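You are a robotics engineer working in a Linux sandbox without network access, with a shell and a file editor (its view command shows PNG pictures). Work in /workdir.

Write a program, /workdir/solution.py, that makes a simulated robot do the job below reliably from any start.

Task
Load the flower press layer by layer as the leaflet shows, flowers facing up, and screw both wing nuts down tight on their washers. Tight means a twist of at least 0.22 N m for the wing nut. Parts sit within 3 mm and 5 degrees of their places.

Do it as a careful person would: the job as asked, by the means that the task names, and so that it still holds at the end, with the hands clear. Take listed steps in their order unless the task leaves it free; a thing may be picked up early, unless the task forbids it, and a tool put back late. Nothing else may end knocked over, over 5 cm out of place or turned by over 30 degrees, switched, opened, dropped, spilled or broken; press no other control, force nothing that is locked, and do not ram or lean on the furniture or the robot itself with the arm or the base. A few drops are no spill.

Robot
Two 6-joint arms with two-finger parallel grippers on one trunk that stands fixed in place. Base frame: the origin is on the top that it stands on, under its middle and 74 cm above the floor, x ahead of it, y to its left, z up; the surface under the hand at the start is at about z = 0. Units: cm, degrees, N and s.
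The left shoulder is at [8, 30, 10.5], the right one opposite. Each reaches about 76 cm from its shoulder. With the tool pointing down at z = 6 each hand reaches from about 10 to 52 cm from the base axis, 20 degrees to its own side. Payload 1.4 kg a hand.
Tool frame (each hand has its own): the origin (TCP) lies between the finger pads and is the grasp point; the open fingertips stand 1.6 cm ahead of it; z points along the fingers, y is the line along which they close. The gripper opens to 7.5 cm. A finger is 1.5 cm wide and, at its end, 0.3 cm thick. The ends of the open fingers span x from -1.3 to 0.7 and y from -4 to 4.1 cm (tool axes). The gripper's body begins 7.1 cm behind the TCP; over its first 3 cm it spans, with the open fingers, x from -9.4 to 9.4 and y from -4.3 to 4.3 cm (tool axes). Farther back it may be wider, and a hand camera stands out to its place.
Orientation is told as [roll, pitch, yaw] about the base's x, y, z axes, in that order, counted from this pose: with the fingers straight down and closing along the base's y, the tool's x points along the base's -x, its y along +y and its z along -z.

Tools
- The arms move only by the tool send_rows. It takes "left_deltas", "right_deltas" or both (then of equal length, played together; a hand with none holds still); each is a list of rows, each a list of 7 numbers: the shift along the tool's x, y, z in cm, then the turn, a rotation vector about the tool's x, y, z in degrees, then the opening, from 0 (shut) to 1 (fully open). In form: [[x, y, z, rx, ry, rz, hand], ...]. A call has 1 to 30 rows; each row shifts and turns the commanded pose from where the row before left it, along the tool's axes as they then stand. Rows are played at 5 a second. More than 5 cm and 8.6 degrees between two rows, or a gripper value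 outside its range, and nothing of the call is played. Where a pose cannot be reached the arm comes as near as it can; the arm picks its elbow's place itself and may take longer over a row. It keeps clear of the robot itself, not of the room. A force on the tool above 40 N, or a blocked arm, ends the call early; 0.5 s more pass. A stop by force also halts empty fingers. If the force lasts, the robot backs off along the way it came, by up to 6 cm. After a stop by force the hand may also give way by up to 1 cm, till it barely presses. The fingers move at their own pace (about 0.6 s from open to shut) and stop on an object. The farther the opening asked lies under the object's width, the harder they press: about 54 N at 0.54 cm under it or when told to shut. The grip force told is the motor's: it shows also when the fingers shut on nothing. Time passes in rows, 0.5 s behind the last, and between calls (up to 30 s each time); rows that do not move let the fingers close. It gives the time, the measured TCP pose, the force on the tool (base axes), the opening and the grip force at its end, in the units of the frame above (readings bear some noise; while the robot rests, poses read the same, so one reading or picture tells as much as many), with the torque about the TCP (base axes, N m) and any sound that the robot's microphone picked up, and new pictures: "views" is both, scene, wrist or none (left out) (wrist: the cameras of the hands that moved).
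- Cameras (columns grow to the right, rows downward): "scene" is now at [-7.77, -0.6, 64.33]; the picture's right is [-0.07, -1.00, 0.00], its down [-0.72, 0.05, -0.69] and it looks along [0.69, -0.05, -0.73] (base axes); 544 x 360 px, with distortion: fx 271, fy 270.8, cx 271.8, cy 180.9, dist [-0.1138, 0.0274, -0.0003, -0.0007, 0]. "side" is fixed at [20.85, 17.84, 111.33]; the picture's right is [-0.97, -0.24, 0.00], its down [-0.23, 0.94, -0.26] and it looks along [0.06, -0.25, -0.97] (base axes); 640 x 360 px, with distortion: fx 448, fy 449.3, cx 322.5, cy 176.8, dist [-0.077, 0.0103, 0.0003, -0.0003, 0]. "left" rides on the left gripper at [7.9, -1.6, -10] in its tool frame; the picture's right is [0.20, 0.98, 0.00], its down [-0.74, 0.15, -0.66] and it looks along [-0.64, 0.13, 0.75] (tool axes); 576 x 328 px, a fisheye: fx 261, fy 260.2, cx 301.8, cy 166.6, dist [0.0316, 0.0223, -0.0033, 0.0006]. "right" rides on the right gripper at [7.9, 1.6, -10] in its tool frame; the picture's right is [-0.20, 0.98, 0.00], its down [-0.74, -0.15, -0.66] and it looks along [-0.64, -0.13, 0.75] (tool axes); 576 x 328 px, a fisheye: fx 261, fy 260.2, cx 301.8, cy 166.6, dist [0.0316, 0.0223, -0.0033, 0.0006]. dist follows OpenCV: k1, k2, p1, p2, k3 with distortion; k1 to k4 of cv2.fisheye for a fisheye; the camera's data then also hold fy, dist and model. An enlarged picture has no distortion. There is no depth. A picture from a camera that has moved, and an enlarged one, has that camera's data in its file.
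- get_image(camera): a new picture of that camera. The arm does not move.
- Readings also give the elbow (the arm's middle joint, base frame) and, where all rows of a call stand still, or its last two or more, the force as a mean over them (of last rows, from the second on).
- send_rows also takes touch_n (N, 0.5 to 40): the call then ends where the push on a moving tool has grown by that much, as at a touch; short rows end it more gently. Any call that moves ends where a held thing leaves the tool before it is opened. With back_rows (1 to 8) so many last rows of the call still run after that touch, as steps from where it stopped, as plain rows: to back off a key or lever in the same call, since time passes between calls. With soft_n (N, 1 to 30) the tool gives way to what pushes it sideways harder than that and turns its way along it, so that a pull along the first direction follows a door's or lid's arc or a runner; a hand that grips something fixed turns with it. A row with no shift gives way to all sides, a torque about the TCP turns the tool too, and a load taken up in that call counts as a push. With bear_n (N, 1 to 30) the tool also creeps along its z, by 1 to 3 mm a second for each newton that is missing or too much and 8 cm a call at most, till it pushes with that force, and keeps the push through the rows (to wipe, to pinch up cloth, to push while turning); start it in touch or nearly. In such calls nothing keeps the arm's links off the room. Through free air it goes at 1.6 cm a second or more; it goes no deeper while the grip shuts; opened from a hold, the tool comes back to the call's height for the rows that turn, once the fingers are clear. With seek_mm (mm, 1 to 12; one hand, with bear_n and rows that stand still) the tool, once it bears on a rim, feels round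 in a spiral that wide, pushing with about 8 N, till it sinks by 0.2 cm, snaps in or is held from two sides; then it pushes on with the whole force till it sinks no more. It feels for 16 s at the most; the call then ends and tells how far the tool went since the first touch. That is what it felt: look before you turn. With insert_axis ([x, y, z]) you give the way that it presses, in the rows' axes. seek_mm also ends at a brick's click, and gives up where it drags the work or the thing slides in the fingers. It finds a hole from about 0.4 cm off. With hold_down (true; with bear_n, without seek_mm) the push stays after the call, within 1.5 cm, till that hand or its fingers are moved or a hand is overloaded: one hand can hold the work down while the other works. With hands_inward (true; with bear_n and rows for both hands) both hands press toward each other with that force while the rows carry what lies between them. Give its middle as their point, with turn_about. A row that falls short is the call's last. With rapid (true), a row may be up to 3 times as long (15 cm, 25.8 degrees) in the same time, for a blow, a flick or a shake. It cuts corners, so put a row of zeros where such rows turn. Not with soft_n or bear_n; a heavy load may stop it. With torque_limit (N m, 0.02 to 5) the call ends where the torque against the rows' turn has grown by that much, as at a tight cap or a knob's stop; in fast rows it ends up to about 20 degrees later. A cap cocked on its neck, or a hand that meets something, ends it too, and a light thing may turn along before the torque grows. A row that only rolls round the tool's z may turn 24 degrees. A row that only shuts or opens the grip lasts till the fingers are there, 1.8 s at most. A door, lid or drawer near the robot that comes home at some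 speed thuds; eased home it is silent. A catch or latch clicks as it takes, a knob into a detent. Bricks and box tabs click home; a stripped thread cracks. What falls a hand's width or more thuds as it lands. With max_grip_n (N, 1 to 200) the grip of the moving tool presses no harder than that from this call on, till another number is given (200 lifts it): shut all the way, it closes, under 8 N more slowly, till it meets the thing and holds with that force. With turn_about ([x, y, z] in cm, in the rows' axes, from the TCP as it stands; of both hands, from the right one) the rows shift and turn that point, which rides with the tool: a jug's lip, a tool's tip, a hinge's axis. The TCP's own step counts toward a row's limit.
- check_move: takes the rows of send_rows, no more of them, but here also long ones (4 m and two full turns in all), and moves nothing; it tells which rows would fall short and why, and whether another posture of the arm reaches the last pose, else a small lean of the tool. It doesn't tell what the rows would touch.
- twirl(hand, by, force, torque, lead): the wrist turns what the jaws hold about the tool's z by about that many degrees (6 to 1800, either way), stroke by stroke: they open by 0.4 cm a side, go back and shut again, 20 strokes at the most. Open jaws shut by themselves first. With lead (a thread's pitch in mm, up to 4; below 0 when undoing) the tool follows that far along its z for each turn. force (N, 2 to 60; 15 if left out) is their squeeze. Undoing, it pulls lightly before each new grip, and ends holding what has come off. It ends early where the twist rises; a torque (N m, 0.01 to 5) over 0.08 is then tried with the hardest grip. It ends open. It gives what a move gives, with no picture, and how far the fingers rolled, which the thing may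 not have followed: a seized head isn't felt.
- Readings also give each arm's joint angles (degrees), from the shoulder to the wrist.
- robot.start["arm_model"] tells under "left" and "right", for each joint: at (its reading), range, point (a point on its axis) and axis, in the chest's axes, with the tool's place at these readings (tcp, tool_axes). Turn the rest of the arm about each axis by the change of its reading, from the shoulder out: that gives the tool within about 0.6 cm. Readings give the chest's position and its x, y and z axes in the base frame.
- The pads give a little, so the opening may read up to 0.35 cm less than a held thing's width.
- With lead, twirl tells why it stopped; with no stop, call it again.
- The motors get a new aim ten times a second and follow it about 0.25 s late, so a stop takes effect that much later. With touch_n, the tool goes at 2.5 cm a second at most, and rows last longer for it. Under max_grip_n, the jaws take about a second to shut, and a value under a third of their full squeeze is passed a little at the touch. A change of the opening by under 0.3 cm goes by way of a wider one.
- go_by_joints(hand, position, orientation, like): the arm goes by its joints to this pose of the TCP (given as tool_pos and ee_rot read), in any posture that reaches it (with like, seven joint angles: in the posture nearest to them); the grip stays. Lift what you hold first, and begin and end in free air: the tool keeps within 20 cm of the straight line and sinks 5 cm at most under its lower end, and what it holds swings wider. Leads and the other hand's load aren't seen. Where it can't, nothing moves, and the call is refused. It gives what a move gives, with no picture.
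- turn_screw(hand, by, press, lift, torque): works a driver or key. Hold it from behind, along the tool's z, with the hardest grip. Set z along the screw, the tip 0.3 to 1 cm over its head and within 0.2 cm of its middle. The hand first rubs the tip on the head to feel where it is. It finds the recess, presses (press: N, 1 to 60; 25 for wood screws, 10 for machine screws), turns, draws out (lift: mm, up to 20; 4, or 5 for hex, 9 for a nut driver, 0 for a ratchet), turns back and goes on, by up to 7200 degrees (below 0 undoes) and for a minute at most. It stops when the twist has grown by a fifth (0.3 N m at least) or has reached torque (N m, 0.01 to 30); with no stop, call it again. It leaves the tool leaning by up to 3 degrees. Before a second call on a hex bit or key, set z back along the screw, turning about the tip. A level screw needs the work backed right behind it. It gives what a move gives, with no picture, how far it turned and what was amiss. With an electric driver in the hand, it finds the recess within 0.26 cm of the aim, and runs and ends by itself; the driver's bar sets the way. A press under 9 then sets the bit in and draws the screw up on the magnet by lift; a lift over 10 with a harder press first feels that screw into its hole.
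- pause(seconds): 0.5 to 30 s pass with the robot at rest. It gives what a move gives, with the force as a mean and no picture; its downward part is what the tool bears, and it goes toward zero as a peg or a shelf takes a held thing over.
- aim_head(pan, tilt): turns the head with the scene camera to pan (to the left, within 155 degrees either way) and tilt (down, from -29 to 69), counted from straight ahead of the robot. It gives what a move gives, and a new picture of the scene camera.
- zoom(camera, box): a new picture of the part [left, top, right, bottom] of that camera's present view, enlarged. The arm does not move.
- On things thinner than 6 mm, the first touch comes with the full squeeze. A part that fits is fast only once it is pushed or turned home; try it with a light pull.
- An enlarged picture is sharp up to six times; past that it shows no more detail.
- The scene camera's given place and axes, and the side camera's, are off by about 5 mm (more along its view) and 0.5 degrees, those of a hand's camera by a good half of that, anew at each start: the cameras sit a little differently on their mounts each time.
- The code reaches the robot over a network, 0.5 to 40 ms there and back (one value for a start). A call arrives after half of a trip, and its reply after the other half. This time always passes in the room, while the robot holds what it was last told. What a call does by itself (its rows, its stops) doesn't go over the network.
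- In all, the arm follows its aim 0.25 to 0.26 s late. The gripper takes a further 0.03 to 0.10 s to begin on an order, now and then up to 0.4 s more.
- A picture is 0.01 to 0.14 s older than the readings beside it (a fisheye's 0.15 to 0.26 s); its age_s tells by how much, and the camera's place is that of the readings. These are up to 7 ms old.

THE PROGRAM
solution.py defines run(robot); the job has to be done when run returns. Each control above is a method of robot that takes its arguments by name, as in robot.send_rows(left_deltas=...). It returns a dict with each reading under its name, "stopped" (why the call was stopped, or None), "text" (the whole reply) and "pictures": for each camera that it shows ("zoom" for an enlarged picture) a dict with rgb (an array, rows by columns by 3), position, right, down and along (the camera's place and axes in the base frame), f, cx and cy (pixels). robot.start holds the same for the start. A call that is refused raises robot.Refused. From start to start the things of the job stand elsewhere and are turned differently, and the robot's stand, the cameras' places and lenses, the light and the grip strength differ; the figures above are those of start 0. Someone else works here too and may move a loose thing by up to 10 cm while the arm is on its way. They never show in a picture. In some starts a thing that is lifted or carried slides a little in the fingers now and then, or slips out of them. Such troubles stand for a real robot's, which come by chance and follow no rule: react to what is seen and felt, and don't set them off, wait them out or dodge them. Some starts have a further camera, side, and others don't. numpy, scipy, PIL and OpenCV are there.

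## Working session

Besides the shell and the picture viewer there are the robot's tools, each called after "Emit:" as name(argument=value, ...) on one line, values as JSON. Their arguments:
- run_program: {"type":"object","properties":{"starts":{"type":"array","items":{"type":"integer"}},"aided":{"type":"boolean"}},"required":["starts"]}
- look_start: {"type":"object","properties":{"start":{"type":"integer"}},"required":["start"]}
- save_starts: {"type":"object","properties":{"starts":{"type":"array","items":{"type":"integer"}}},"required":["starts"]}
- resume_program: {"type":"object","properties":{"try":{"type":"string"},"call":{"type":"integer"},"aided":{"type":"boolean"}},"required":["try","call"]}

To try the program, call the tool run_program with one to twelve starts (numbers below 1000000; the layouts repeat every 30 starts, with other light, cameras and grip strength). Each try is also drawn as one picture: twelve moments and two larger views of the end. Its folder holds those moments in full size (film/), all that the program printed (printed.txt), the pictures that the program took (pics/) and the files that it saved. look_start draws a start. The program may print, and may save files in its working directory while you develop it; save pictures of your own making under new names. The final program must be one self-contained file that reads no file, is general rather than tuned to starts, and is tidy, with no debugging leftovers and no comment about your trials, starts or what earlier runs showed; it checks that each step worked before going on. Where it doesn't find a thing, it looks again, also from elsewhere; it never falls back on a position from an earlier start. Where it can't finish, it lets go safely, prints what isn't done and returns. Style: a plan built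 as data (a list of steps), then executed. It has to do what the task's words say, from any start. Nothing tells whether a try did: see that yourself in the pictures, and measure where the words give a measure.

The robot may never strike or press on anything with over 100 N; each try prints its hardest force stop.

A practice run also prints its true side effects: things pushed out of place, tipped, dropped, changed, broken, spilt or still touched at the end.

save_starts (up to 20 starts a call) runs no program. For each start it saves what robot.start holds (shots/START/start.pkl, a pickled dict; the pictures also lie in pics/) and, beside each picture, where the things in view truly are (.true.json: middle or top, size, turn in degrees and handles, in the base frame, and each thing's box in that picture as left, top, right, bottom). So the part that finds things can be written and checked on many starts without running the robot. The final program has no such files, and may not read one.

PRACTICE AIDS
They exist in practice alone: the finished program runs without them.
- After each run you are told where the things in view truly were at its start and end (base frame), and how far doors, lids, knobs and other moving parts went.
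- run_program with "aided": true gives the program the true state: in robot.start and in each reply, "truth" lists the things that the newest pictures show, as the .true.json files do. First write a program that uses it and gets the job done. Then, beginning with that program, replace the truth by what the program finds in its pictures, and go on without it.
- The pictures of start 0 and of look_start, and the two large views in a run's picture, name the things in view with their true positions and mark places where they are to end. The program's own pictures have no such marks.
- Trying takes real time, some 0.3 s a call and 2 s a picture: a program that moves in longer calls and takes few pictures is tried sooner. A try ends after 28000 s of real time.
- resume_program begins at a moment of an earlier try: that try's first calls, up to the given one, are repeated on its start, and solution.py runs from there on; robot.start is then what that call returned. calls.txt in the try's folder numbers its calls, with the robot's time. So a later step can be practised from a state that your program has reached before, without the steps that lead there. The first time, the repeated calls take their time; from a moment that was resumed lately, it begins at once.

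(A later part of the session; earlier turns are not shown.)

Emit:
run_program(starts=[75,199,30,47,53,56,58,62,55,33,37,42], aided=true)

```text
start 75: the program ran to its end; ended at 1797 s after 1105 calls; force stops 0; side effects: none; picture: runs/037_start75/film.png
truly, at the start (base frame, cm): press card middle [30.7, 32.5, 2.8], turned -90.0 degrees; yellow flower sheet middle [38.9, -18.5, 2.8], turned -90.0 degrees; white blotter middle [38.9, 32.5, 2.8], turned -90.0 degrees; press card middle [22.5, -18.5, 2.8], turned -90.0 degrees; blue flower sheet middle [22.5, 32.5, 2.8], turned -90.0 degrees; white blotter middle [47.1, 32.5, 2.8], turned -90.0 degrees; press plate middle [30.7, -18.5, 3.2], turned -90.0 degrees; press washer middle [26.5, 10.0, 2.9], turned -90.0 degrees; press washer middle [26.5, 4.0, 2.9], turned -90.0 degrees; wing nut middle [15.1, 16.1, 1.1], turned 123.0 degrees; wing nut middle [13.3, 2.5, 1.1], turned -146.0 degrees; flower press leaflet middle [62.8, 36.6, 13.3], turned -90.0 degrees; press base middle [37.5, 7.0, 5.1], turned -90.0 degrees; drawing board middle [34.5, 7.0, 1.5], turned -90.0 degrees; washing basket middle [62.7, -39.0, 3.0], turned -90.0 degrees; blue painting shirt middle [63.3, -40.1, 3.8], its own corners (two of the hem, then the upper outer ends) [[61.0, -43.1, 0.5], [62.0, -37.3, 0.5], [60.1, -30.6, 0.5], [67.6, -45.1, 0.5]], the middle of its top edge [63.7, -36.6, 6.4], 17% lying open
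truly, at the end (base frame, cm): press card middle [37.6, 7.1, 4.0], turned -90.0 degrees; yellow flower sheet middle [37.5, 7.1, 4.4], turned -90.0 degrees; white blotter middle [37.5, 7.0, 4.8], turned -91.0 degrees; press card middle [37.5, 7.1, 5.2], turned -90.0 degrees; blue flower sheet middle [37.5, 7.1, 5.6], turned -90.0 degrees; white blotter middle [37.6, 7.1, 6.0], turned -90.0 degrees; press plate middle [37.4, 7.1, 6.8], turned -91.0 degrees; press washer middle [37.5, 14.3, 7.5], turned -91.0 degrees; press washer middle [37.5, -0.2, 7.5], turned -93.0 degrees; wing nut middle [37.5, 14.4, 8.7], turned 103.0 degrees; wing nut middle [37.4, -0.2, 8.7], turned 170.0 degrees; flower press leaflet middle [62.8, 36.6, 13.3], turned -90.0 degrees; blue painting shirt middle [63.3, -40.1, 3.8], its own corners (two of the hem, then the upper outer ends) [[61.0, -43.1, 0.5], [62.0, -37.3, 0.5], [60.1, -30.6, 0.5], [67.6, -45.1, 0.5]], the middle of its top edge [63.7, -36.6, 6.4], 17% lying open; washing basket middle [62.7, -39.0, 3.0], turned -90.0 degrees; yellow painting shirt middle [62.1, -8.9, 3.8], its own corners (two of the hem, then the upper outer ends) [[64.4, -5.9, 0.5], [63.4, -11.7, 0.5], [65.3, -18.4, 0.5], [57.8, -3.9, 0.5]], the middle of its top edge [61.7, -12.4, 6.4], 18% lying open; washing basket middle [62.7, -10.0, 3.0], turned -90.0 degrees
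screw_on nut: the nut does not run down to its washer
screw_on nut: the nut does not run down to its washer
screw_on nut: the nut does not run down to its washer
screw_on nut: the nut does not run down to its washer
DONE 1102 3058

start 199: the program ran to its end; ended at 1249 s after 668 calls; force stops 0; side effects: none; picture: runs/037_start199/film.png
truly, at the start (base frame, cm): press card middle [30.7, 12.5, 2.8], turned -90.0 degrees; yellow flower sheet middle [38.9, -38.5, 2.8], turned -90.0 degrees; white blotter middle [38.9, 12.5, 2.8], turned -90.0 degrees; press card middle [22.5, -38.5, 2.8], turned -90.0 degrees; blue flower sheet middle [22.5, 12.5, 2.8], turned -90.0 degrees; white blotter middle [47.1, 12.5, 2.8], turned -90.0 degrees; press plate middle [30.7, -38.5, 3.2], turned -90.0 degrees; press washer middle [26.5, -10.0, 2.9], turned -90.0 degrees; press washer middle [26.5, -16.0, 2.9], turned -90.0 degrees; wing nut middle [21.3, -2.6, 2.9], turned 73.0 degrees; wing nut middle [17.3, -17.6, 1.2], turned -115.0 degrees; press base middle [37.5, -13.0, 5.1], turned -90.0 degrees; drawing board middle [34.5, -13.0, 1.5], turned -90.0 degrees; yellow painting shirt middle [62.1, -28.9, 3.8], its own corners (two of the hem, then the upper outer ends) [[64.4, -25.9, 0.5], [63.4, -31.7, 0.5], [65.3, -38.4, 0.5], [57.8, -23.9, 0.5]], the middle of its top edge [61.7, -32.4, 6.4], 18% lying open; washing basket middle [62.7, -30.0, 3.0], turned -90.0 degrees; flower press leaflet middle [63.0, 17.0, 13.3], turned -90.0 degrees
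truly, at the end (base frame, cm): press card middle [37.5, -12.8, 4.0], turned -91.0 degrees; yellow flower sheet middle [37.6, -12.9, 4.4], turned -91.0 degrees; white blotter middle [37.6, -12.9, 4.8], turned -91.0 degrees; press card middle [37.4, -12.9, 5.2], turned -91.0 degrees; blue flower sheet middle [37.6, -13.0, 5.6], turned -90.0 degrees; white blotter middle [37.5, -12.9, 6.0], turned -91.0 degrees; press plate middle [37.5, -13.0, 6.8], turned -91.0 degrees; press washer middle [37.5, -5.7, 7.5], turned -91.0 degrees; press washer middle [37.5, -20.3, 7.5], turned -90.0 degrees; wing nut middle [37.6, -5.7, 8.7], turned -12.0 degrees; wing nut middle [37.4, -20.3, 8.7], turned -31.0 degrees; flower press leaflet middle [63.0, 17.0, 13.3], turned -90.0 degrees; washing basket middle [62.7, -59.0, 3.0], turned -90.0 degrees; blue painting shirt middle [63.3, -60.1, 3.8], its own corners (two of the hem, then the upper outer ends) [[61.0, -63.1, 0.5], [62.0, -57.3, 0.5], [60.1, -50.6, 0.5], [67.6, -65.1, 0.5]], the middle of its top edge [63.7, -56.6, 6.4], 17% lying open; yellow painting shirt middle [62.1, -28.9, 3.8], its own corners (two of the hem, then the upper outer ends) [[64.4, -25.9, 0.5], [63.4, -31.7, 0.5], [65.3, -38.4, 0.5], [57.8, -23.9, 0.5]], the middle of its top edge [61.7, -32.4, 6.4], 18% lying open; washing basket middle [62.7, -30.0, 3.0], turned -90.0 degrees
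screw_on nut: the nut leans on something
DONE 665 2119

start 30: the program ran to its end; ended at 1434 s after 724 calls; force stops 0; side effects: none; picture: runs/037_start30/film.png
truly, at the start (base frame, cm): press card middle [30.7, 12.5, 2.8], turned -90.0 degrees; yellow flower sheet middle [38.9, -38.5, 2.8], turned -90.0 degrees; white blotter middle [38.9, 12.5, 2.8], turned -90.0 degrees; press card middle [22.5, -38.5, 2.8], turned -90.0 degrees; blue flower sheet middle [22.5, 12.5, 2.8], turned -90.0 degrees; white blotter middle [47.1, 12.5, 2.8], turned -90.0 degrees; press plate middle [30.7, -38.5, 3.2], turned -90.0 degrees; press washer middle [26.5, -10.0, 2.9], turned -90.0 degrees; press washer middle [26.5, -16.0, 2.9], turned -90.0 degrees; wing nut middle [25.3, -0.6, 2.9], turned -54.0 degrees; wing nut middle [23.0, -20.3, 2.9], turned 9.0 degrees; press base middle [37.5, -13.0, 5.1], turned -90.0 degrees; drawing board middle [34.5, -13.0, 1.5], turned -90.0 degrees; yellow painting shirt middle [62.1, -28.9, 3.8], its own corners (two of the hem, then the upper outer ends) [[64.4, -25.9, 0.5], [63.4, -31.7, 0.5], [65.3, -38.4, 0.5], [57.8, -23.9, 0.5]], the middle of its top edge [61.7, -32.4, 6.4], 18% lying open; washing basket middle [62.7, -30.0, 3.0], turned -90.0 degrees; flower press leaflet middle [62.7, 14.3, 13.3], turned -88.0 degrees
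truly, at the end (base frame, cm): press card middle [37.4, -12.9, 4.0], turned -90.0 degrees; yellow flower sheet middle [37.4, -13.1, 4.4], turned -91.0 degrees; white blotter middle [37.4, -12.9, 4.8], turned -91.0 degrees; press card middle [37.4, -12.9, 5.2], turned -91.0 degrees; blue flower sheet middle [37.4, -13.1, 5.6], turned -90.0 degrees; white blotter middle [37.4, -13.1, 6.0], turned -90.0 degrees; press plate middle [37.4, -13.0, 6.8], turned -90.0 degrees; press washer middle [37.5, -5.7, 7.5], turned 69.0 degrees; press washer middle [37.4, -20.3, 7.5], turned -94.0 degrees; wing nut middle [37.6, -5.7, 8.7], turned -9.0 degrees; wing nut middle [37.4, -20.3, 8.7], turned -36.0 degrees; washing basket middle [62.7, -59.0, 3.0], turned -90.0 degrees; blue painting shirt middle [63.3, -60.1, 3.8], its own corners (two of the hem, then the upper outer ends) [[61.0, -63.1, 0.5], [62.0, -57.3, 0.5], [60.1, -50.6, 0.5], [67.6, -65.1, 0.5]], the middle of its top edge [63.7, -56.6, 6.4], 17% lying open; flower press leaflet middle [62.7, 14.3, 13.3], turned -88.0 degrees; yellow painting shirt middle [62.1, -28.9, 3.8], its own corners (two of the hem, then the upper outer ends) [[64.4, -25.9, 0.5], [63.4, -31.7, 0.5], [65.3, -38.4, 0.5], [57.8, -23.9, 0.5]], the middle of its top edge [61.7, -32.4, 6.4], 18% lying open; washing basket middle [62.7, -30.0, 3.0], turned -90.0 degrees
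lay card: the card is not where it was
lay card: the card cannot be taken where it lies
lay blotter: the left arm did not get through
lay plate: the plate is no longer held as it was
lay washer: the washer is no longer held as it was
DONE 721 2245

start 47: the program ran to its end; ended at 1282 s after 672 calls; force stops 0; side effects: none; picture: runs/037_start47/film.png
truly, at the start (base frame, cm): press card middle [30.7, 22.5, 2.8], turned -90.0 degrees; yellow flower sheet middle [38.9, -28.5, 2.8], turned -90.0 degrees; white blotter middle [38.9, 22.5, 2.8], turned -90.0 degrees; press card middle [22.5, -28.5, 2.8], turned -90.0 degrees; blue flower sheet middle [22.5, 22.5, 2.8], turned -90.0 degrees; white blotter middle [47.1, 22.5, 2.8], turned -90.0 degrees; press plate middle [30.7, -28.5, 3.2], turned -90.0 degrees; press washer middle [26.5, 0.0, 2.9], turned -90.0 degrees; press washer middle [26.5, -6.0, 2.9], turned -90.0 degrees; wing nut middle [19.7, 7.8, 2.9], turned -12.0 degrees; wing nut middle [20.7, -12.5, 2.9], turned -5.0 degrees; flower press leaflet middle [63.1, 26.8, 13.3], turned -90.0 degrees; yellow painting shirt middle [62.1, -18.9, 3.8], its own corners (two of the hem, then the upper outer ends) [[64.4, -15.9, 0.5], [63.4, -21.7, 0.5], [65.3, -28.4, 0.5], [57.8, -13.9, 0.5]], the middle of its top edge [61.7, -22.4, 6.4], 18% lying open; washing basket middle [62.7, -20.0, 3.0], turned -90.0 degrees; press base middle [37.5, -3.0, 5.1], turned -90.0 degrees; drawing board middle [34.5, -3.0, 1.5], turned -90.0 degrees
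truly, at the end (base frame, cm): press card middle [37.5, -3.1, 4.0], turned -91.0 degrees; yellow flower sheet middle [37.6, -2.9, 4.4], turned -91.0 degrees; white blotter middle [37.5, -3.0, 4.8], turned -91.0 degrees; press card middle [37.5, -3.0, 5.2], turned -91.0 degrees; blue flower sheet middle [37.4, -2.9, 5.6], turned -90.0 degrees; white blotter middle [37.4, -2.9, 6.0], turned -90.0 degrees; press plate middle [37.4, -3.1, 6.8], turned -90.0 degrees; press washer middle [37.6, 4.3, 7.5], turned -92.0 degrees; press washer middle [37.5, -10.3, 7.5], turned -88.0 degrees; wing nut middle [37.6, 4.3, 8.7], turned 89.0 degrees; wing nut middle [37.5, -10.3, 8.7], turned -21.0 degrees; flower press leaflet middle [63.1, 26.8, 13.3], turned -90.0 degrees; washing basket middle [62.7, -49.0, 3.0], turned -90.0 degrees; blue painting shirt middle [63.3, -50.1, 3.8], its own corners (two of the hem, then the upper outer ends) [[61.0, -53.1, 0.5], [62.0, -47.3, 0.5], [60.1, -40.6, 0.5], [67.6, -55.1, 0.5]], the middle of its top edge [63.7, -46.6, 6.4], 17% lying open; yellow painting shirt middle [62.1, -18.9, 3.8], its own corners (two of the hem, then the upper outer ends) [[64.4, -15.9, 0.5], [63.4, -21.7, 0.5], [65.3, -28.4, 0.5], [57.8, -13.9, 0.5]], the middle of its top edge [61.7, -22.4, 6.4], 18% lying open; washing basket middle [62.7, -20.0, 3.0], turned -90.0 degrees
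DONE 669 2098

start 53: the program ran to its end; ended at 1309 s after 653 calls; force stops 0; side effects: none; picture: runs/037_start53/film.png
truly, at the start (base frame, cm): press card middle [30.7, 22.5, 2.8], turned -90.0 degrees; yellow flower sheet middle [38.9, -28.5, 2.8], turned -90.0 degrees; white blotter middle [38.9, 22.5, 2.8], turned -90.0 degrees; press card middle [22.5, -28.5, 2.8], turned -90.0 degrees; blue flower sheet middle [22.5, 22.5, 2.8], turned -90.0 degrees; white blotter middle [47.1, 22.5, 2.8], turned -90.0 degrees; press plate middle [30.7, -28.5, 3.2], turned -90.0 degrees; press washer middle [26.5, 0.0, 2.9], turned -90.0 degrees; press washer middle [26.5, -6.0, 2.9], turned -90.0 degrees; wing nut middle [20.4, 10.5, 2.9], turned -13.0 degrees; wing nut middle [21.1, -12.4, 2.9], turned 38.0 degrees; flower press leaflet middle [63.0, 27.0, 13.3], turned -90.0 degrees; yellow painting shirt middle [62.1, -18.9, 3.8], its own corners (two of the hem, then the upper outer ends) [[64.4, -15.9, 0.5], [63.4, -21.7, 0.5], [65.3, -28.4, 0.5], [57.8, -13.9, 0.5]], the middle of its top edge [61.7, -22.4, 6.4], 18% lying open; washing basket middle [62.7, -20.0, 3.0], turned -90.0 degrees; press base middle [37.5, -3.0, 5.1], turned -90.0 degrees; drawing board middle [34.5, -3.0, 1.5], turned -90.0 degrees
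truly, at the end (base frame, cm): press card middle [37.4, -2.9, 4.0], turned -91.0 degrees; yellow flower sheet middle [37.5, -3.0, 4.4], turned -91.0 degrees; white blotter middle [37.5, -3.0, 4.8], turned -91.0 degrees; press card middle [37.5, -3.0, 5.2], turned -91.0 degrees; blue flower sheet middle [37.5, -2.9, 5.6], turned -91.0 degrees; white blotter middle [37.4, -3.0, 6.0], turned -91.0 degrees; press plate middle [37.4, -3.0, 6.8], turned -90.0 degrees; press washer middle [37.5, 4.3, 7.5], turned -97.0 degrees; press washer middle [37.4, -10.2, 7.5], turned -90.0 degrees; wing nut middle [37.6, 4.4, 8.7], turned 90.0 degrees; wing nut middle [37.4, -10.2, 8.7], turned 162.0 degrees; flower press leaflet middle [63.0, 27.0, 13.3], turned -90.0 degrees; washing basket middle [62.7, -49.0, 3.0], turned -90.0 degrees; blue painting shirt middle [63.3, -50.1, 3.8], its own corners (two of the hem, then the upper outer ends) [[61.0, -53.1, 0.5], [62.0, -47.3, 0.5], [60.1, -40.6, 0.5], [67.6, -55.1, 0.5]], the middle of its top edge [63.7, -46.6, 6.4], 17% lying open; yellow painting shirt middle [62.1, -18.9, 3.8], its own corners (two of the hem, then the upper outer ends) [[64.4, -15.9, 0.5], [63.4, -21.7, 0.5], [65.3, -28.4, 0.5], [57.8, -13.9, 0.5]], the middle of its top edge [61.7, -22.4, 6.4], 18% lying open; washing basket middle [62.7, -20.0, 3.0], turned -90.0 degrees
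screw_on nut: the nut is not where it was
DONE 650 2171

start 56: the program ran to its end; ended at 1477 s after 788 calls; force stops 0; side effects: none; picture: runs/037_start56/film.png
truly, at the start (base frame, cm): press card middle [30.7, 22.5, 2.8], turned -90.0 degrees; yellow flower sheet middle [38.9, -28.5, 2.8], turned -90.0 degrees; white blotter middle [38.9, 22.5, 2.8], turned -90.0 degrees; press card middle [22.5, -28.5, 2.8], turned -90.0 degrees; blue flower sheet middle [22.5, 22.5, 2.8], turned -90.0 degrees; white blotter middle [47.1, 22.5, 2.8], turned -90.0 degrees; press plate middle [30.7, -28.5, 3.2], turned -90.0 degrees; press washer middle [26.5, 0.0, 2.9], turned -90.0 degrees; press washer middle [26.5, -6.0, 2.9], turned -90.0 degrees; wing nut middle [28.4, 10.8, 2.9], turned 159.0 degrees; wing nut middle [21.8, -16.7, 2.9], turned 156.0 degrees; flower press leaflet middle [62.6, 27.5, 13.3], turned -89.0 degrees; yellow painting shirt middle [62.1, -18.9, 3.8], its own corners (two of the hem, then the upper outer ends) [[64.4, -15.9, 0.5], [63.4, -21.7, 0.5], [65.3, -28.4, 0.5], [57.8, -13.9, 0.5]], the middle of its top edge [61.7, -22.4, 6.4], 18% lying open; washing basket middle [62.7, -20.0, 3.0], turned -90.0 degrees; press base middle [37.5, -3.0, 5.1], turned -90.0 degrees; drawing board middle [34.5, -3.0, 1.5], turned -90.0 degrees
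truly, at the end (base frame, cm): press card middle [37.5, -3.0, 4.0], turned -90.0 degrees; yellow flower sheet middle [37.5, -2.9, 4.4], turned -90.0 degrees; white blotter middle [37.5, -2.9, 4.8], turned -90.0 degrees; press card middle [37.5, -3.1, 5.2], turned -90.0 degrees; blue flower sheet middle [37.4, -2.8, 5.6], turned -90.0 degrees; white blotter middle [37.5, -3.0, 6.0], turned -90.0 degrees; press plate middle [37.5, -3.0, 6.8], turned -90.0 degrees; press washer middle [37.6, 4.3, 7.5], turned -172.0 degrees; press washer middle [37.4, -10.3, 7.5], turned -92.0 degrees; wing nut middle [37.6, 4.3, 8.7], turned -94.0 degrees; wing nut middle [37.4, -10.3, 8.7], turned 155.0 degrees; flower press leaflet middle [62.6, 27.5, 13.3], turned -89.0 degrees; washing basket middle [62.7, -49.0, 3.0], turned -90.0 degrees; blue painting shirt middle [63.3, -50.1, 3.8], its own corners (two of the hem, then the upper outer ends) [[61.0, -53.1, 0.5], [62.0, -47.3, 0.5], [60.1, -40.6, 0.5], [67.6, -55.1, 0.5]], the middle of its top edge [63.7, -46.6, 6.4], 17% lying open; yellow painting shirt middle [62.1, -18.9, 3.8], its own corners (two of the hem, then the upper outer ends) [[64.4, -15.9, 0.5], [63.4, -21.7, 0.5], [65.3, -28.4, 0.5], [57.8, -13.9, 0.5]], the middle of its top edge [61.7, -22.4, 6.4], 18% lying open; washing basket middle [62.7, -20.0, 3.0], turned -90.0 degrees
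lay washer: the washer is no longer held as it was
lay washer: the washer is no longer held as it was
DONE 785 2370

start 58: the program ran to its end; ended at 1249 s after 650 calls; force stops 0; side effects: none; picture: runs/037_start58/film.png
truly, at the start (base frame, cm): press card middle [30.7, 22.5, 2.8], turned -90.0 degrees; yellow flower sheet middle [38.9, -28.5, 2.8], turned -90.0 degrees; white blotter middle [38.9, 22.5, 2.8], turned -90.0 degrees; press card middle [22.5, -28.5, 2.8], turned -90.0 degrees; blue flower sheet middle [22.5, 22.5, 2.8], turned -90.0 degrees; white blotter middle [47.1, 22.5, 2.8], turned -90.0 degrees; press plate middle [30.7, -28.5, 3.2], turned -90.0 degrees; press washer middle [26.5, 0.0, 2.9], turned -90.0 degrees; press washer middle [26.5, -6.0, 2.9], turned -90.0 degrees; wing nut middle [21.7, 10.1, 2.9], turned -158.0 degrees; wing nut middle [23.2, -12.9, 2.9], turned 56.0 degrees; flower press leaflet middle [62.5, 21.8, 13.3], turned -89.0 degrees; yellow painting shirt middle [62.1, -18.9, 3.8], its own corners (two of the hem, then the upper outer ends) [[64.4, -15.9, 0.5], [63.4, -21.7, 0.5], [65.3, -28.4, 0.5], [57.8, -13.9, 0.5]], the middle of its top edge [61.7, -22.4, 6.4], 18% lying open; washing basket middle [62.7, -20.0, 3.0], turned -90.0 degrees; press base middle [37.5, -3.0, 5.1], turned -90.0 degrees; drawing board middle [34.5, -3.0, 1.5], turned -90.0 degrees
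truly, at the end (base frame, cm): press card middle [37.4, -3.0, 4.0], turned -91.0 degrees; yellow flower sheet middle [37.6, -3.0, 4.4], turned -91.0 degrees; white blotter middle [37.4, -3.0, 4.8], turned -91.0 degrees; press card middle [37.5, -3.0, 5.2], turned -91.0 degrees; blue flower sheet middle [37.4, -2.9, 5.6], turned -90.0 degrees; white blotter middle [37.4, -3.0, 6.0], turned -90.0 degrees; press plate middle [37.4, -3.0, 6.8], turned -91.0 degrees; press washer middle [37.5, 4.3, 7.5], turned -91.0 degrees; press washer middle [37.5, -10.3, 7.5], turned -86.0 degrees; wing nut middle [37.6, 4.3, 8.7], turned -89.0 degrees; wing nut middle [37.4, -10.3, 8.7], turned -21.0 degrees; flower press leaflet middle [62.5, 21.8, 13.3], turned -89.0 degrees; washing basket middle [62.7, -49.0, 3.0], turned -90.0 degrees; blue painting shirt middle [63.3, -50.1, 3.8], its own corners (two of the hem, then the upper outer ends) [[61.0, -53.1, 0.5], [62.0, -47.3, 0.5], [60.1, -40.6, 0.5], [67.6, -55.1, 0.5]], the middle of its top edge [63.7, -46.6, 6.4], 17% lying open; yellow painting shirt middle [62.1, -18.9, 3.8], its own corners (two of the hem, then the upper outer ends) [[64.4, -15.9, 0.5], [63.4, -21.7, 0.5], [65.3, -28.4, 0.5], [57.8, -13.9, 0.5]], the middle of its top edge [61.7, -22.4, 6.4], 18% lying open; washing basket middle [62.7, -20.0, 3.0], turned -90.0 degrees
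DONE 647 2035

start 62: the program ran to its end; ended at 1294 s after 659 calls; force stops 0; side effects: none; picture: runs/037_start62/film.png
truly, at the start (base frame, cm): press card middle [30.7, 17.5, 2.8], turned -90.0 degrees; yellow flower sheet middle [38.9, -33.5, 2.8], turned -90.0 degrees; white blotter middle [38.9, 17.5, 2.8], turned -90.0 degrees; press card middle [22.5, -33.5, 2.8], turned -90.0 degrees; blue flower sheet middle [22.5, 17.5, 2.8], turned -90.0 degrees; white blotter middle [47.1, 17.5, 2.8], turned -90.0 degrees; press plate middle [30.7, -33.5, 3.2], turned -90.0 degrees; press washer middle [26.5, -5.0, 2.9], turned -90.0 degrees; press washer middle [26.5, -11.0, 2.9], turned -90.0 degrees; wing nut middle [19.0, -1.4, 2.9], turned 16.0 degrees; wing nut middle [28.6, -17.1, 2.9], turned -171.0 degrees; press base middle [37.5, -8.0, 5.1], turned -90.0 degrees; flower press leaflet middle [63.0, 22.0, 13.3], turned -90.0 degrees; yellow painting shirt middle [62.1, -23.9, 3.8], its own corners (two of the hem, then the upper outer ends) [[64.4, -20.9, 0.5], [63.4, -26.7, 0.5], [65.3, -33.4, 0.5], [57.8, -18.9, 0.5]], the middle of its top edge [61.7, -27.4, 6.4], 18% lying open; drawing board middle [34.5, -8.0, 1.5], turned -90.0 degrees; washing basket middle [62.7, -25.0, 3.0], turned -90.0 degrees
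truly, at the end (base frame, cm): press card middle [37.6, -8.0, 4.0], turned -90.0 degrees; yellow flower sheet middle [37.4, -8.0, 4.4], turned -90.0 degrees; white blotter middle [37.4, -8.0, 4.8], turned -90.0 degrees; press card middle [37.6, -8.0, 5.2], turned -90.0 degrees; blue flower sheet middle [37.6, -8.0, 5.6], turned -90.0 degrees; white blotter middle [37.5, -7.9, 6.0], turned -90.0 degrees; press plate middle [37.6, -7.9, 6.8], turned -91.0 degrees; press washer middle [37.6, -0.7, 7.5], turned -88.0 degrees; press washer middle [37.5, -15.2, 7.5], turned -90.0 degrees; wing nut middle [37.6, -0.7, 8.7], turned 85.0 degrees; wing nut middle [37.5, -15.3, 8.7], turned 152.0 degrees; flower press leaflet middle [63.0, 22.0, 13.3], turned -90.0 degrees; washing basket middle [62.7, -54.0, 3.0], turned -90.0 degrees; blue painting shirt middle [63.3, -55.1, 3.8], its own corners (two of the hem, then the upper outer ends) [[61.0, -58.1, 0.5], [62.0, -52.3, 0.5], [60.1, -45.6, 0.5], [67.6, -60.1, 0.5]], the middle of its top edge [63.7, -51.6, 6.4], 17% lying open; yellow painting shirt middle [62.1, -23.9, 3.8], its own corners (two of the hem, then the upper outer ends) [[64.4, -20.9, 0.5], [63.4, -26.7, 0.5], [65.3, -33.4, 0.5], [57.8, -18.9, 0.5]], the middle of its top edge [61.7, -27.4, 6.4], 18% lying open; washing basket middle [62.7, -25.0, 3.0], turned -90.0 degrees
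DONE 656 2231

start 55: the program ran to its end; ended at 1125 s after 7254 calls; force stops 0; side effects: none; picture: runs/037_start55/film.png
truly, at the start (base frame, cm): press card middle [25.7, 17.5, 2.8], turned -90.0 degrees; yellow flower sheet middle [33.9, -33.5, 2.8], turned -90.0 degrees; white blotter middle [33.9, 17.5, 2.8], turned -90.0 degrees; press card middle [17.5, -33.5, 2.8], turned -90.0 degrees; blue flower sheet middle [17.5, 17.5, 2.8], turned -90.0 degrees; white blotter middle [42.1, 17.5, 2.8], turned -90.0 degrees; press plate middle [25.7, -33.5, 3.2], turned -90.0 degrees; press washer middle [21.5, -5.0, 2.9], turned -90.0 degrees; press washer middle [21.5, -11.0, 2.9], turned -90.0 degrees; wing nut middle [11.1, -1.6, 1.1], turned -56.0 degrees; wing nut middle [15.7, -17.1, 2.9], turned -54.0 degrees; flower press leaflet middle [57.3, 22.4, 13.3], turned -90.0 degrees; yellow painting shirt middle [57.1, -23.9, 3.8], its own corners (two of the hem, then the upper outer ends) [[59.4, -20.9, 0.5], [58.4, -26.7, 0.5], [60.3, -33.4, 0.5], [52.8, -18.9, 0.5]], the middle of its top edge [56.7, -27.4, 6.4], 18% lying open; washing basket middle [57.7, -25.0, 3.0], turned -90.0 degrees; press base middle [32.5, -8.0, 5.1], turned -90.0 degrees; drawing board middle [29.5, -8.0, 1.5], turned -90.0 degrees
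truly, at the end (base frame, cm): press card middle [32.6, -8.1, 4.0], turned -90.0 degrees; yellow flower sheet middle [32.6, -8.0, 4.4], turned -90.0 degrees; white blotter middle [32.6, -8.1, 4.8], turned -90.0 degrees; press card middle [32.6, -8.0, 5.2], turned 90.0 degrees; blue flower sheet middle [32.6, -8.0, 5.6], turned -90.0 degrees; white blotter middle [32.6, -8.0, 5.9], turned -90.0 degrees; press plate middle [32.6, -8.0, 6.7], turned -90.0 degrees; press washer middle [32.6, -0.7, 7.5], turned -90.0 degrees; press washer middle [32.6, -15.2, 7.5], turned -90.0 degrees; wing nut middle [6.5, 4.3, 1.1], turned -72.0 degrees; wing nut middle [15.7, -17.1, 2.9], turned -54.0 degrees; flower press leaflet middle [57.3, 22.4, 13.3], turned -90.0 degrees; blue painting shirt middle [58.3, -55.1, 3.8], its own corners (two of the hem, then the upper outer ends) [[56.0, -58.1, 0.5], [57.0, -52.3, 0.5], [55.1, -45.6, 0.5], [62.6, -60.1, 0.5]], the middle of its top edge [58.7, -51.6, 6.4], 17% lying open; washing basket middle [57.7, -54.0, 3.0], turned -90.0 degrees; yellow painting shirt middle [57.1, -23.9, 3.8], its own corners (two of the hem, then the upper outer ends) [[59.4, -20.9, 0.5], [58.4, -26.7, 0.5], [60.3, -33.4, 0.5], [52.8, -18.9, 0.5]], the middle of its top edge [56.7, -27.4, 6.4], 18% lying open; washing basket middle [57.7, -25.0, 3.0], turned -90.0 degrees
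en nor pushed free
screw_on nut: the nut can neither be taken nor pushed free
screw_on nut: the nut can neither be taken nor pushed free
screw_on nut: the nut can neither be taken nor pushed free
screw_on nut: the nut can neither be taken nor pushed free
screw_on nut: the nut can neither be taken nor pushed free
Traceback (most recent call last):
  File "solution.py", line 2106, in run
    job.execute(); print('DONE',ROB.n,round(time.time()-T0))
    ~~~~~~~~~~~^^
  File "solution.py", line 1691, in execute
    self.attempt(self.remaining[0])
    ~~~~~~~~~~~~^^^^^^^^^^^^^^^^^^^
  File "solution.py", line 2093, in _attempt
    save(s,len(s.remaining)); say('STEP',step.action,step.kind,'clock',s.arms[0].reply.get('clock'),s.arms[1].reply.get('clock')); _att(s,step)
                                                                                                                                   ~~~~^^^^^^^^
  File "solution.py", line 1700, in attempt
    return getattr(self, step.action)(step)
           ~~~~~~~~~~~~~~~~~~~~~~~~~~^^^^^^
  File "solution.py", line 1941, in screw_on
    self.fetch_nut(nut, arm)
    ~~~~~~~~~~~~~~^^^^^^^^^^
  File "solution.py", line 1888, in fetch_nut
    arm = self.pick(nut, lambda: self.nut_options(nut, turner), nut.middle if seen else None)
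  File "solution.py", line 1545, in pick
    self.grasp, height = self.best_grasp(part, options(), None), 3.5
                         ~~~~~~~~~~~~~~~^^^^^^^^^^^^^^^^^^^^^^^
  File "solution.py", line 2034, in g
    r=f(s,*a,**k); after(s,r,pre,*a); return r
  File "solution.py", line 1537, in best_grasp
    elif change < 0.3 or self.may_travel(arm, tool, 0.7 if change < 0.7 else 3.5):
                         ~~~~~~~~~~~~~~~^^^^^^^^^^^^^^^^^^^^^^^^^^^^^^^^^^^^^^^^^
  File "solution.py", line 1433, in may_travel
    return arm.may_go(self.route(arm, target), margin)
           ~~~~~~~~~~^^^^^^^^^^^^^^^^^^^^^^^^^^^^^^^^^
  File "solution.py", line 2034, in g
    r=f(s,*a,**k); after(s,r,pre,*a); return r
  File "solution.py", line 788, in may_go
    return "would meet" not in self.robot.check_move(**{self.side + "_deltas": rows})["text"]
                               ~~~~~~~~~~~~~~~~~~~~~^^^^^^^^^^^^^^^^^^^^^^^^^^^^^^^^^
  File "solution.py", line 1999, in call
    if time.time()-T0>4500 and not s.__dict__.get('cap'): s.cap=1; raise RuntimeError('dev time cap')
                                                                   ^^^^^^^^^^^^^^^^^^^^^^^^^^^^^^^^^^
RuntimeError: dev time cap

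start 33: the program ran to its end; ended at 1385 s after 735 calls; force stops 0; side effects: none; picture: runs/037_start33/film.png
truly, at the start (base frame, cm): press card middle [30.7, 22.5, 2.8], turned -90.0 degrees; yellow flower sheet middle [38.9, -28.5, 2.8], turned -90.0 degrees; white blotter middle [38.9, 22.5, 2.8], turned -90.0 degrees; press card middle [22.5, -28.5, 2.8], turned -90.0 degrees; blue flower sheet middle [22.5, 22.5, 2.8], turned -90.0 degrees; white blotter middle [47.1, 22.5, 2.8], turned -90.0 degrees; press plate middle [30.7, -28.5, 3.2], turned -90.0 degrees; press washer middle [26.5, 0.0, 2.9], turned -90.0 degrees; press washer middle [26.5, -6.0, 2.9], turned -90.0 degrees; wing nut middle [14.3, 0.8, 0.7], turned -87.0 degrees; wing nut middle [14.2, -11.3, 1.1], turned -159.0 degrees; flower press leaflet middle [63.2, 25.0, 13.3], turned -90.0 degrees; yellow painting shirt middle [62.1, -18.9, 3.8], its own corners (two of the hem, then the upper outer ends) [[64.4, -15.9, 0.5], [63.4, -21.7, 0.5], [65.3, -28.4, 0.5], [57.8, -13.9, 0.5]], the middle of its top edge [61.7, -22.4, 6.4], 18% lying open; washing basket middle [62.7, -20.0, 3.0], turned -90.0 degrees; press base middle [37.5, -3.0, 5.1], turned -90.0 degrees; drawing board middle [34.5, -3.0, 1.5], turned -90.0 degrees
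truly, at the end (base frame, cm): press card middle [37.5, -2.9, 4.0], turned -91.0 degrees; yellow flower sheet middle [37.6, -3.0, 4.4], turned -91.0 degrees; white blotter middle [37.6, -3.0, 4.8], turned -91.0 degrees; press card middle [37.6, -3.0, 5.2], turned -91.0 degrees; blue flower sheet middle [37.5, -2.9, 5.6], turned -91.0 degrees; white blotter middle [37.6, -2.9, 6.0], turned -91.0 degrees; press plate middle [37.5, -3.1, 6.8], turned -91.0 degrees; press washer middle [37.6, 4.3, 7.5], turned -91.0 degrees; press washer middle [37.4, -10.3, 7.5], turned -87.0 degrees; wing nut middle [37.6, 4.4, 8.7], turned 91.0 degrees; wing nut middle [37.4, -10.2, 8.7], turned 161.0 degrees; flower press leaflet middle [63.2, 25.0, 13.3], turned -90.0 degrees; washing basket middle [62.7, -49.0, 3.0], turned -90.0 degrees; blue painting shirt middle [63.3, -50.1, 3.8], its own corners (two of the hem, then the upper outer ends) [[61.0, -53.1, 0.5], [62.0, -47.3, 0.5], [60.1, -40.6, 0.5], [67.6, -55.1, 0.5]], the middle of its top edge [63.7, -46.6, 6.4], 17% lying open; yellow painting shirt middle [62.1, -18.9, 3.8], its own corners (two of the hem, then the upper outer ends) [[64.4, -15.9, 0.5], [63.4, -21.7, 0.5], [65.3, -28.4, 0.5], [57.8, -13.9, 0.5]], the middle of its top edge [61.7, -22.4, 6.4], 18% lying open; washing basket middle [62.7, -20.0, 3.0], turned -90.0 degrees
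screw_on nut: the nut leans on something
screw_on nut: the nut is not where it was
DONE 732 2253

start 37: the program ran to its end; ended at 1401 s after 711 calls; force stops 0; side effects: none; picture: runs/037_start37/film.png
truly, at the start (base frame, cm): press card middle [30.7, 22.5, 2.8], turned -90.0 degrees; yellow flower sheet middle [38.9, -28.5, 2.8], turned -90.0 degrees; white blotter middle [38.9, 22.5, 2.8], turned -90.0 degrees; press card middle [22.5, -28.5, 2.8], turned -90.0 degrees; blue flower sheet middle [22.5, 22.5, 2.8], turned -90.0 degrees; white blotter middle [47.1, 22.5, 2.8], turned -90.0 degrees; press plate middle [30.7, -28.5, 3.2], turned -90.0 degrees; press washer middle [26.5, 0.0, 2.9], turned -90.0 degrees; press washer middle [26.5, -6.0, 2.9], turned -90.0 degrees; wing nut middle [23.9, 5.4, 2.9], turned 73.0 degrees; wing nut middle [13.3, -16.6, 0.6], turned 113.0 degrees; flower press leaflet middle [63.0, 27.0, 13.3], turned -90.0 degrees; yellow painting shirt middle [62.1, -18.9, 3.8], its own corners (two of the hem, then the upper outer ends) [[64.4, -15.9, 0.5], [63.4, -21.7, 0.5], [65.3, -28.4, 0.5], [57.8, -13.9, 0.5]], the middle of its top edge [61.7, -22.4, 6.4], 18% lying open; washing basket middle [62.7, -20.0, 3.0], turned -90.0 degrees; press base middle [37.5, -3.0, 5.1], turned -90.0 degrees; drawing board middle [34.5, -3.0, 1.5], turned -90.0 degrees
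truly, at the end (base frame, cm): press card middle [37.5, -3.0, 4.0], turned -90.0 degrees; yellow flower sheet middle [37.6, -2.9, 4.4], turned -90.0 degrees; white blotter middle [37.5, -2.9, 4.8], turned -90.0 degrees; press card middle [37.5, -2.9, 5.2], turned -90.0 degrees; blue flower sheet middle [37.5, -2.9, 5.6], turned -90.0 degrees; white blotter middle [37.5, -2.8, 6.0], turned -90.0 degrees; press plate middle [37.5, -3.0, 6.8], turned -90.0 degrees; press washer middle [37.6, 4.4, 7.5], turned -69.0 degrees; press washer middle [37.5, -10.2, 7.5], turned -89.0 degrees; wing nut middle [37.6, 4.4, 8.7], turned 88.0 degrees; wing nut middle [37.4, -10.2, 8.7], turned 159.0 degrees; flower press leaflet middle [63.0, 27.0, 13.3], turned -90.0 degrees; washing basket middle [62.7, -49.0, 3.0], turned -90.0 degrees; blue painting shirt middle [63.3, -50.1, 3.8], its own corners (two of the hem, then the upper outer ends) [[61.0, -53.1, 0.5], [62.0, -47.3, 0.5], [60.1, -40.6, 0.5], [67.6, -55.1, 0.5]], the middle of its top edge [63.7, -46.6, 6.4], 17% lying open; yellow painting shirt middle [62.1, -18.9, 3.8], its own corners (two of the hem, then the upper outer ends) [[64.4, -15.9, 0.5], [63.4, -21.7, 0.5], [65.3, -28.4, 0.5], [57.8, -13.9, 0.5]], the middle of its top edge [61.7, -22.4, 6.4], 18% lying open; washing basket middle [62.7, -20.0, 3.0], turned -90.0 degrees
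lay washer: the washer cannot be made out in the hand
DONE 708 2252

start 42: the program ran to its end; ended at 1399 s after 732 calls; force stops 0; side effects: none; picture: runs/037_start42/film.png
truly, at the start (base frame, cm): press card middle [30.7, 22.5, 2.8], turned -90.0 degrees; yellow flower sheet middle [38.9, -28.5, 2.8], turned -90.0 degrees; white blotter middle [38.9, 22.5, 2.8], turned -90.0 degrees; press card middle [22.5, -28.5, 2.8], turned -90.0 degrees; blue flower sheet middle [22.5, 22.5, 2.8], turned -90.0 degrees; white blotter middle [47.1, 22.5, 2.8], turned -90.0 degrees; press plate middle [30.7, -28.5, 3.2], turned -90.0 degrees; press washer middle [26.5, 0.0, 2.9], turned -90.0 degrees; press washer middle [26.5, -6.0, 2.9], turned -90.0 degrees; wing nut middle [14.4, 11.9, 0.6], turned -136.0 degrees; wing nut middle [22.8, -10.8, 2.9], turned -159.0 degrees; flower press leaflet middle [63.0, 27.0, 13.3], turned -90.0 degrees; yellow painting shirt middle [62.1, -18.9, 3.8], its own corners (two of the hem, then the upper outer ends) [[64.4, -15.9, 0.5], [63.4, -21.7, 0.5], [65.3, -28.4, 0.5], [57.8, -13.9, 0.5]], the middle of its top edge [61.7, -22.4, 6.4], 18% lying open; washing basket middle [62.7, -20.0, 3.0], turned -90.0 degrees; press base middle [37.5, -3.0, 5.1], turned -90.0 degrees; drawing board middle [34.5, -3.0, 1.5], turned -90.0 degrees
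truly, at the end (base frame, cm): press card middle [37.5, -3.1, 4.0], turned -91.0 degrees; yellow flower sheet middle [37.6, -3.1, 4.4], turned -91.0 degrees; white blotter middle [37.5, -2.8, 4.8], turned -90.0 degrees; press card middle [37.6, -2.8, 5.2], turned -90.0 degrees; blue flower sheet middle [37.6, -3.0, 5.6], turned -90.0 degrees; white blotter middle [37.6, -3.0, 6.0], turned -90.0 degrees; press plate middle [37.4, -3.0, 6.8], turned -90.0 degrees; press washer middle [37.6, 4.3, 7.5], turned -91.0 degrees; press washer middle [37.5, -10.2, 7.5], turned -90.0 degrees; wing nut middle [37.6, 4.4, 8.7], turned -95.0 degrees; wing nut middle [37.4, -10.2, 8.7], turned 160.0 degrees; flower press leaflet middle [63.0, 27.0, 13.3], turned -90.0 degrees; washing basket middle [62.7, -49.0, 3.0], turned -90.0 degrees; blue painting shirt middle [63.3, -50.1, 3.8], its own corners (two of the hem, then the upper outer ends) [[61.0, -53.1, 0.5], [62.0, -47.3, 0.5], [60.1, -40.6, 0.5], [67.6, -55.1, 0.5]], the middle of its top edge [63.7, -46.6, 6.4], 17% lying open; yellow painting shirt middle [62.1, -18.9, 3.8], its own corners (two of the hem, then the upper outer ends) [[64.4, -15.9, 0.5], [63.4, -21.7, 0.5], [65.3, -28.4, 0.5], [57.8, -13.9, 0.5]], the middle of its top edge [61.7, -22.4, 6.4], 18% lying open; washing basket middle [62.7, -20.0, 3.0], turned -90.0 degrees
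DONE 729 2274
```

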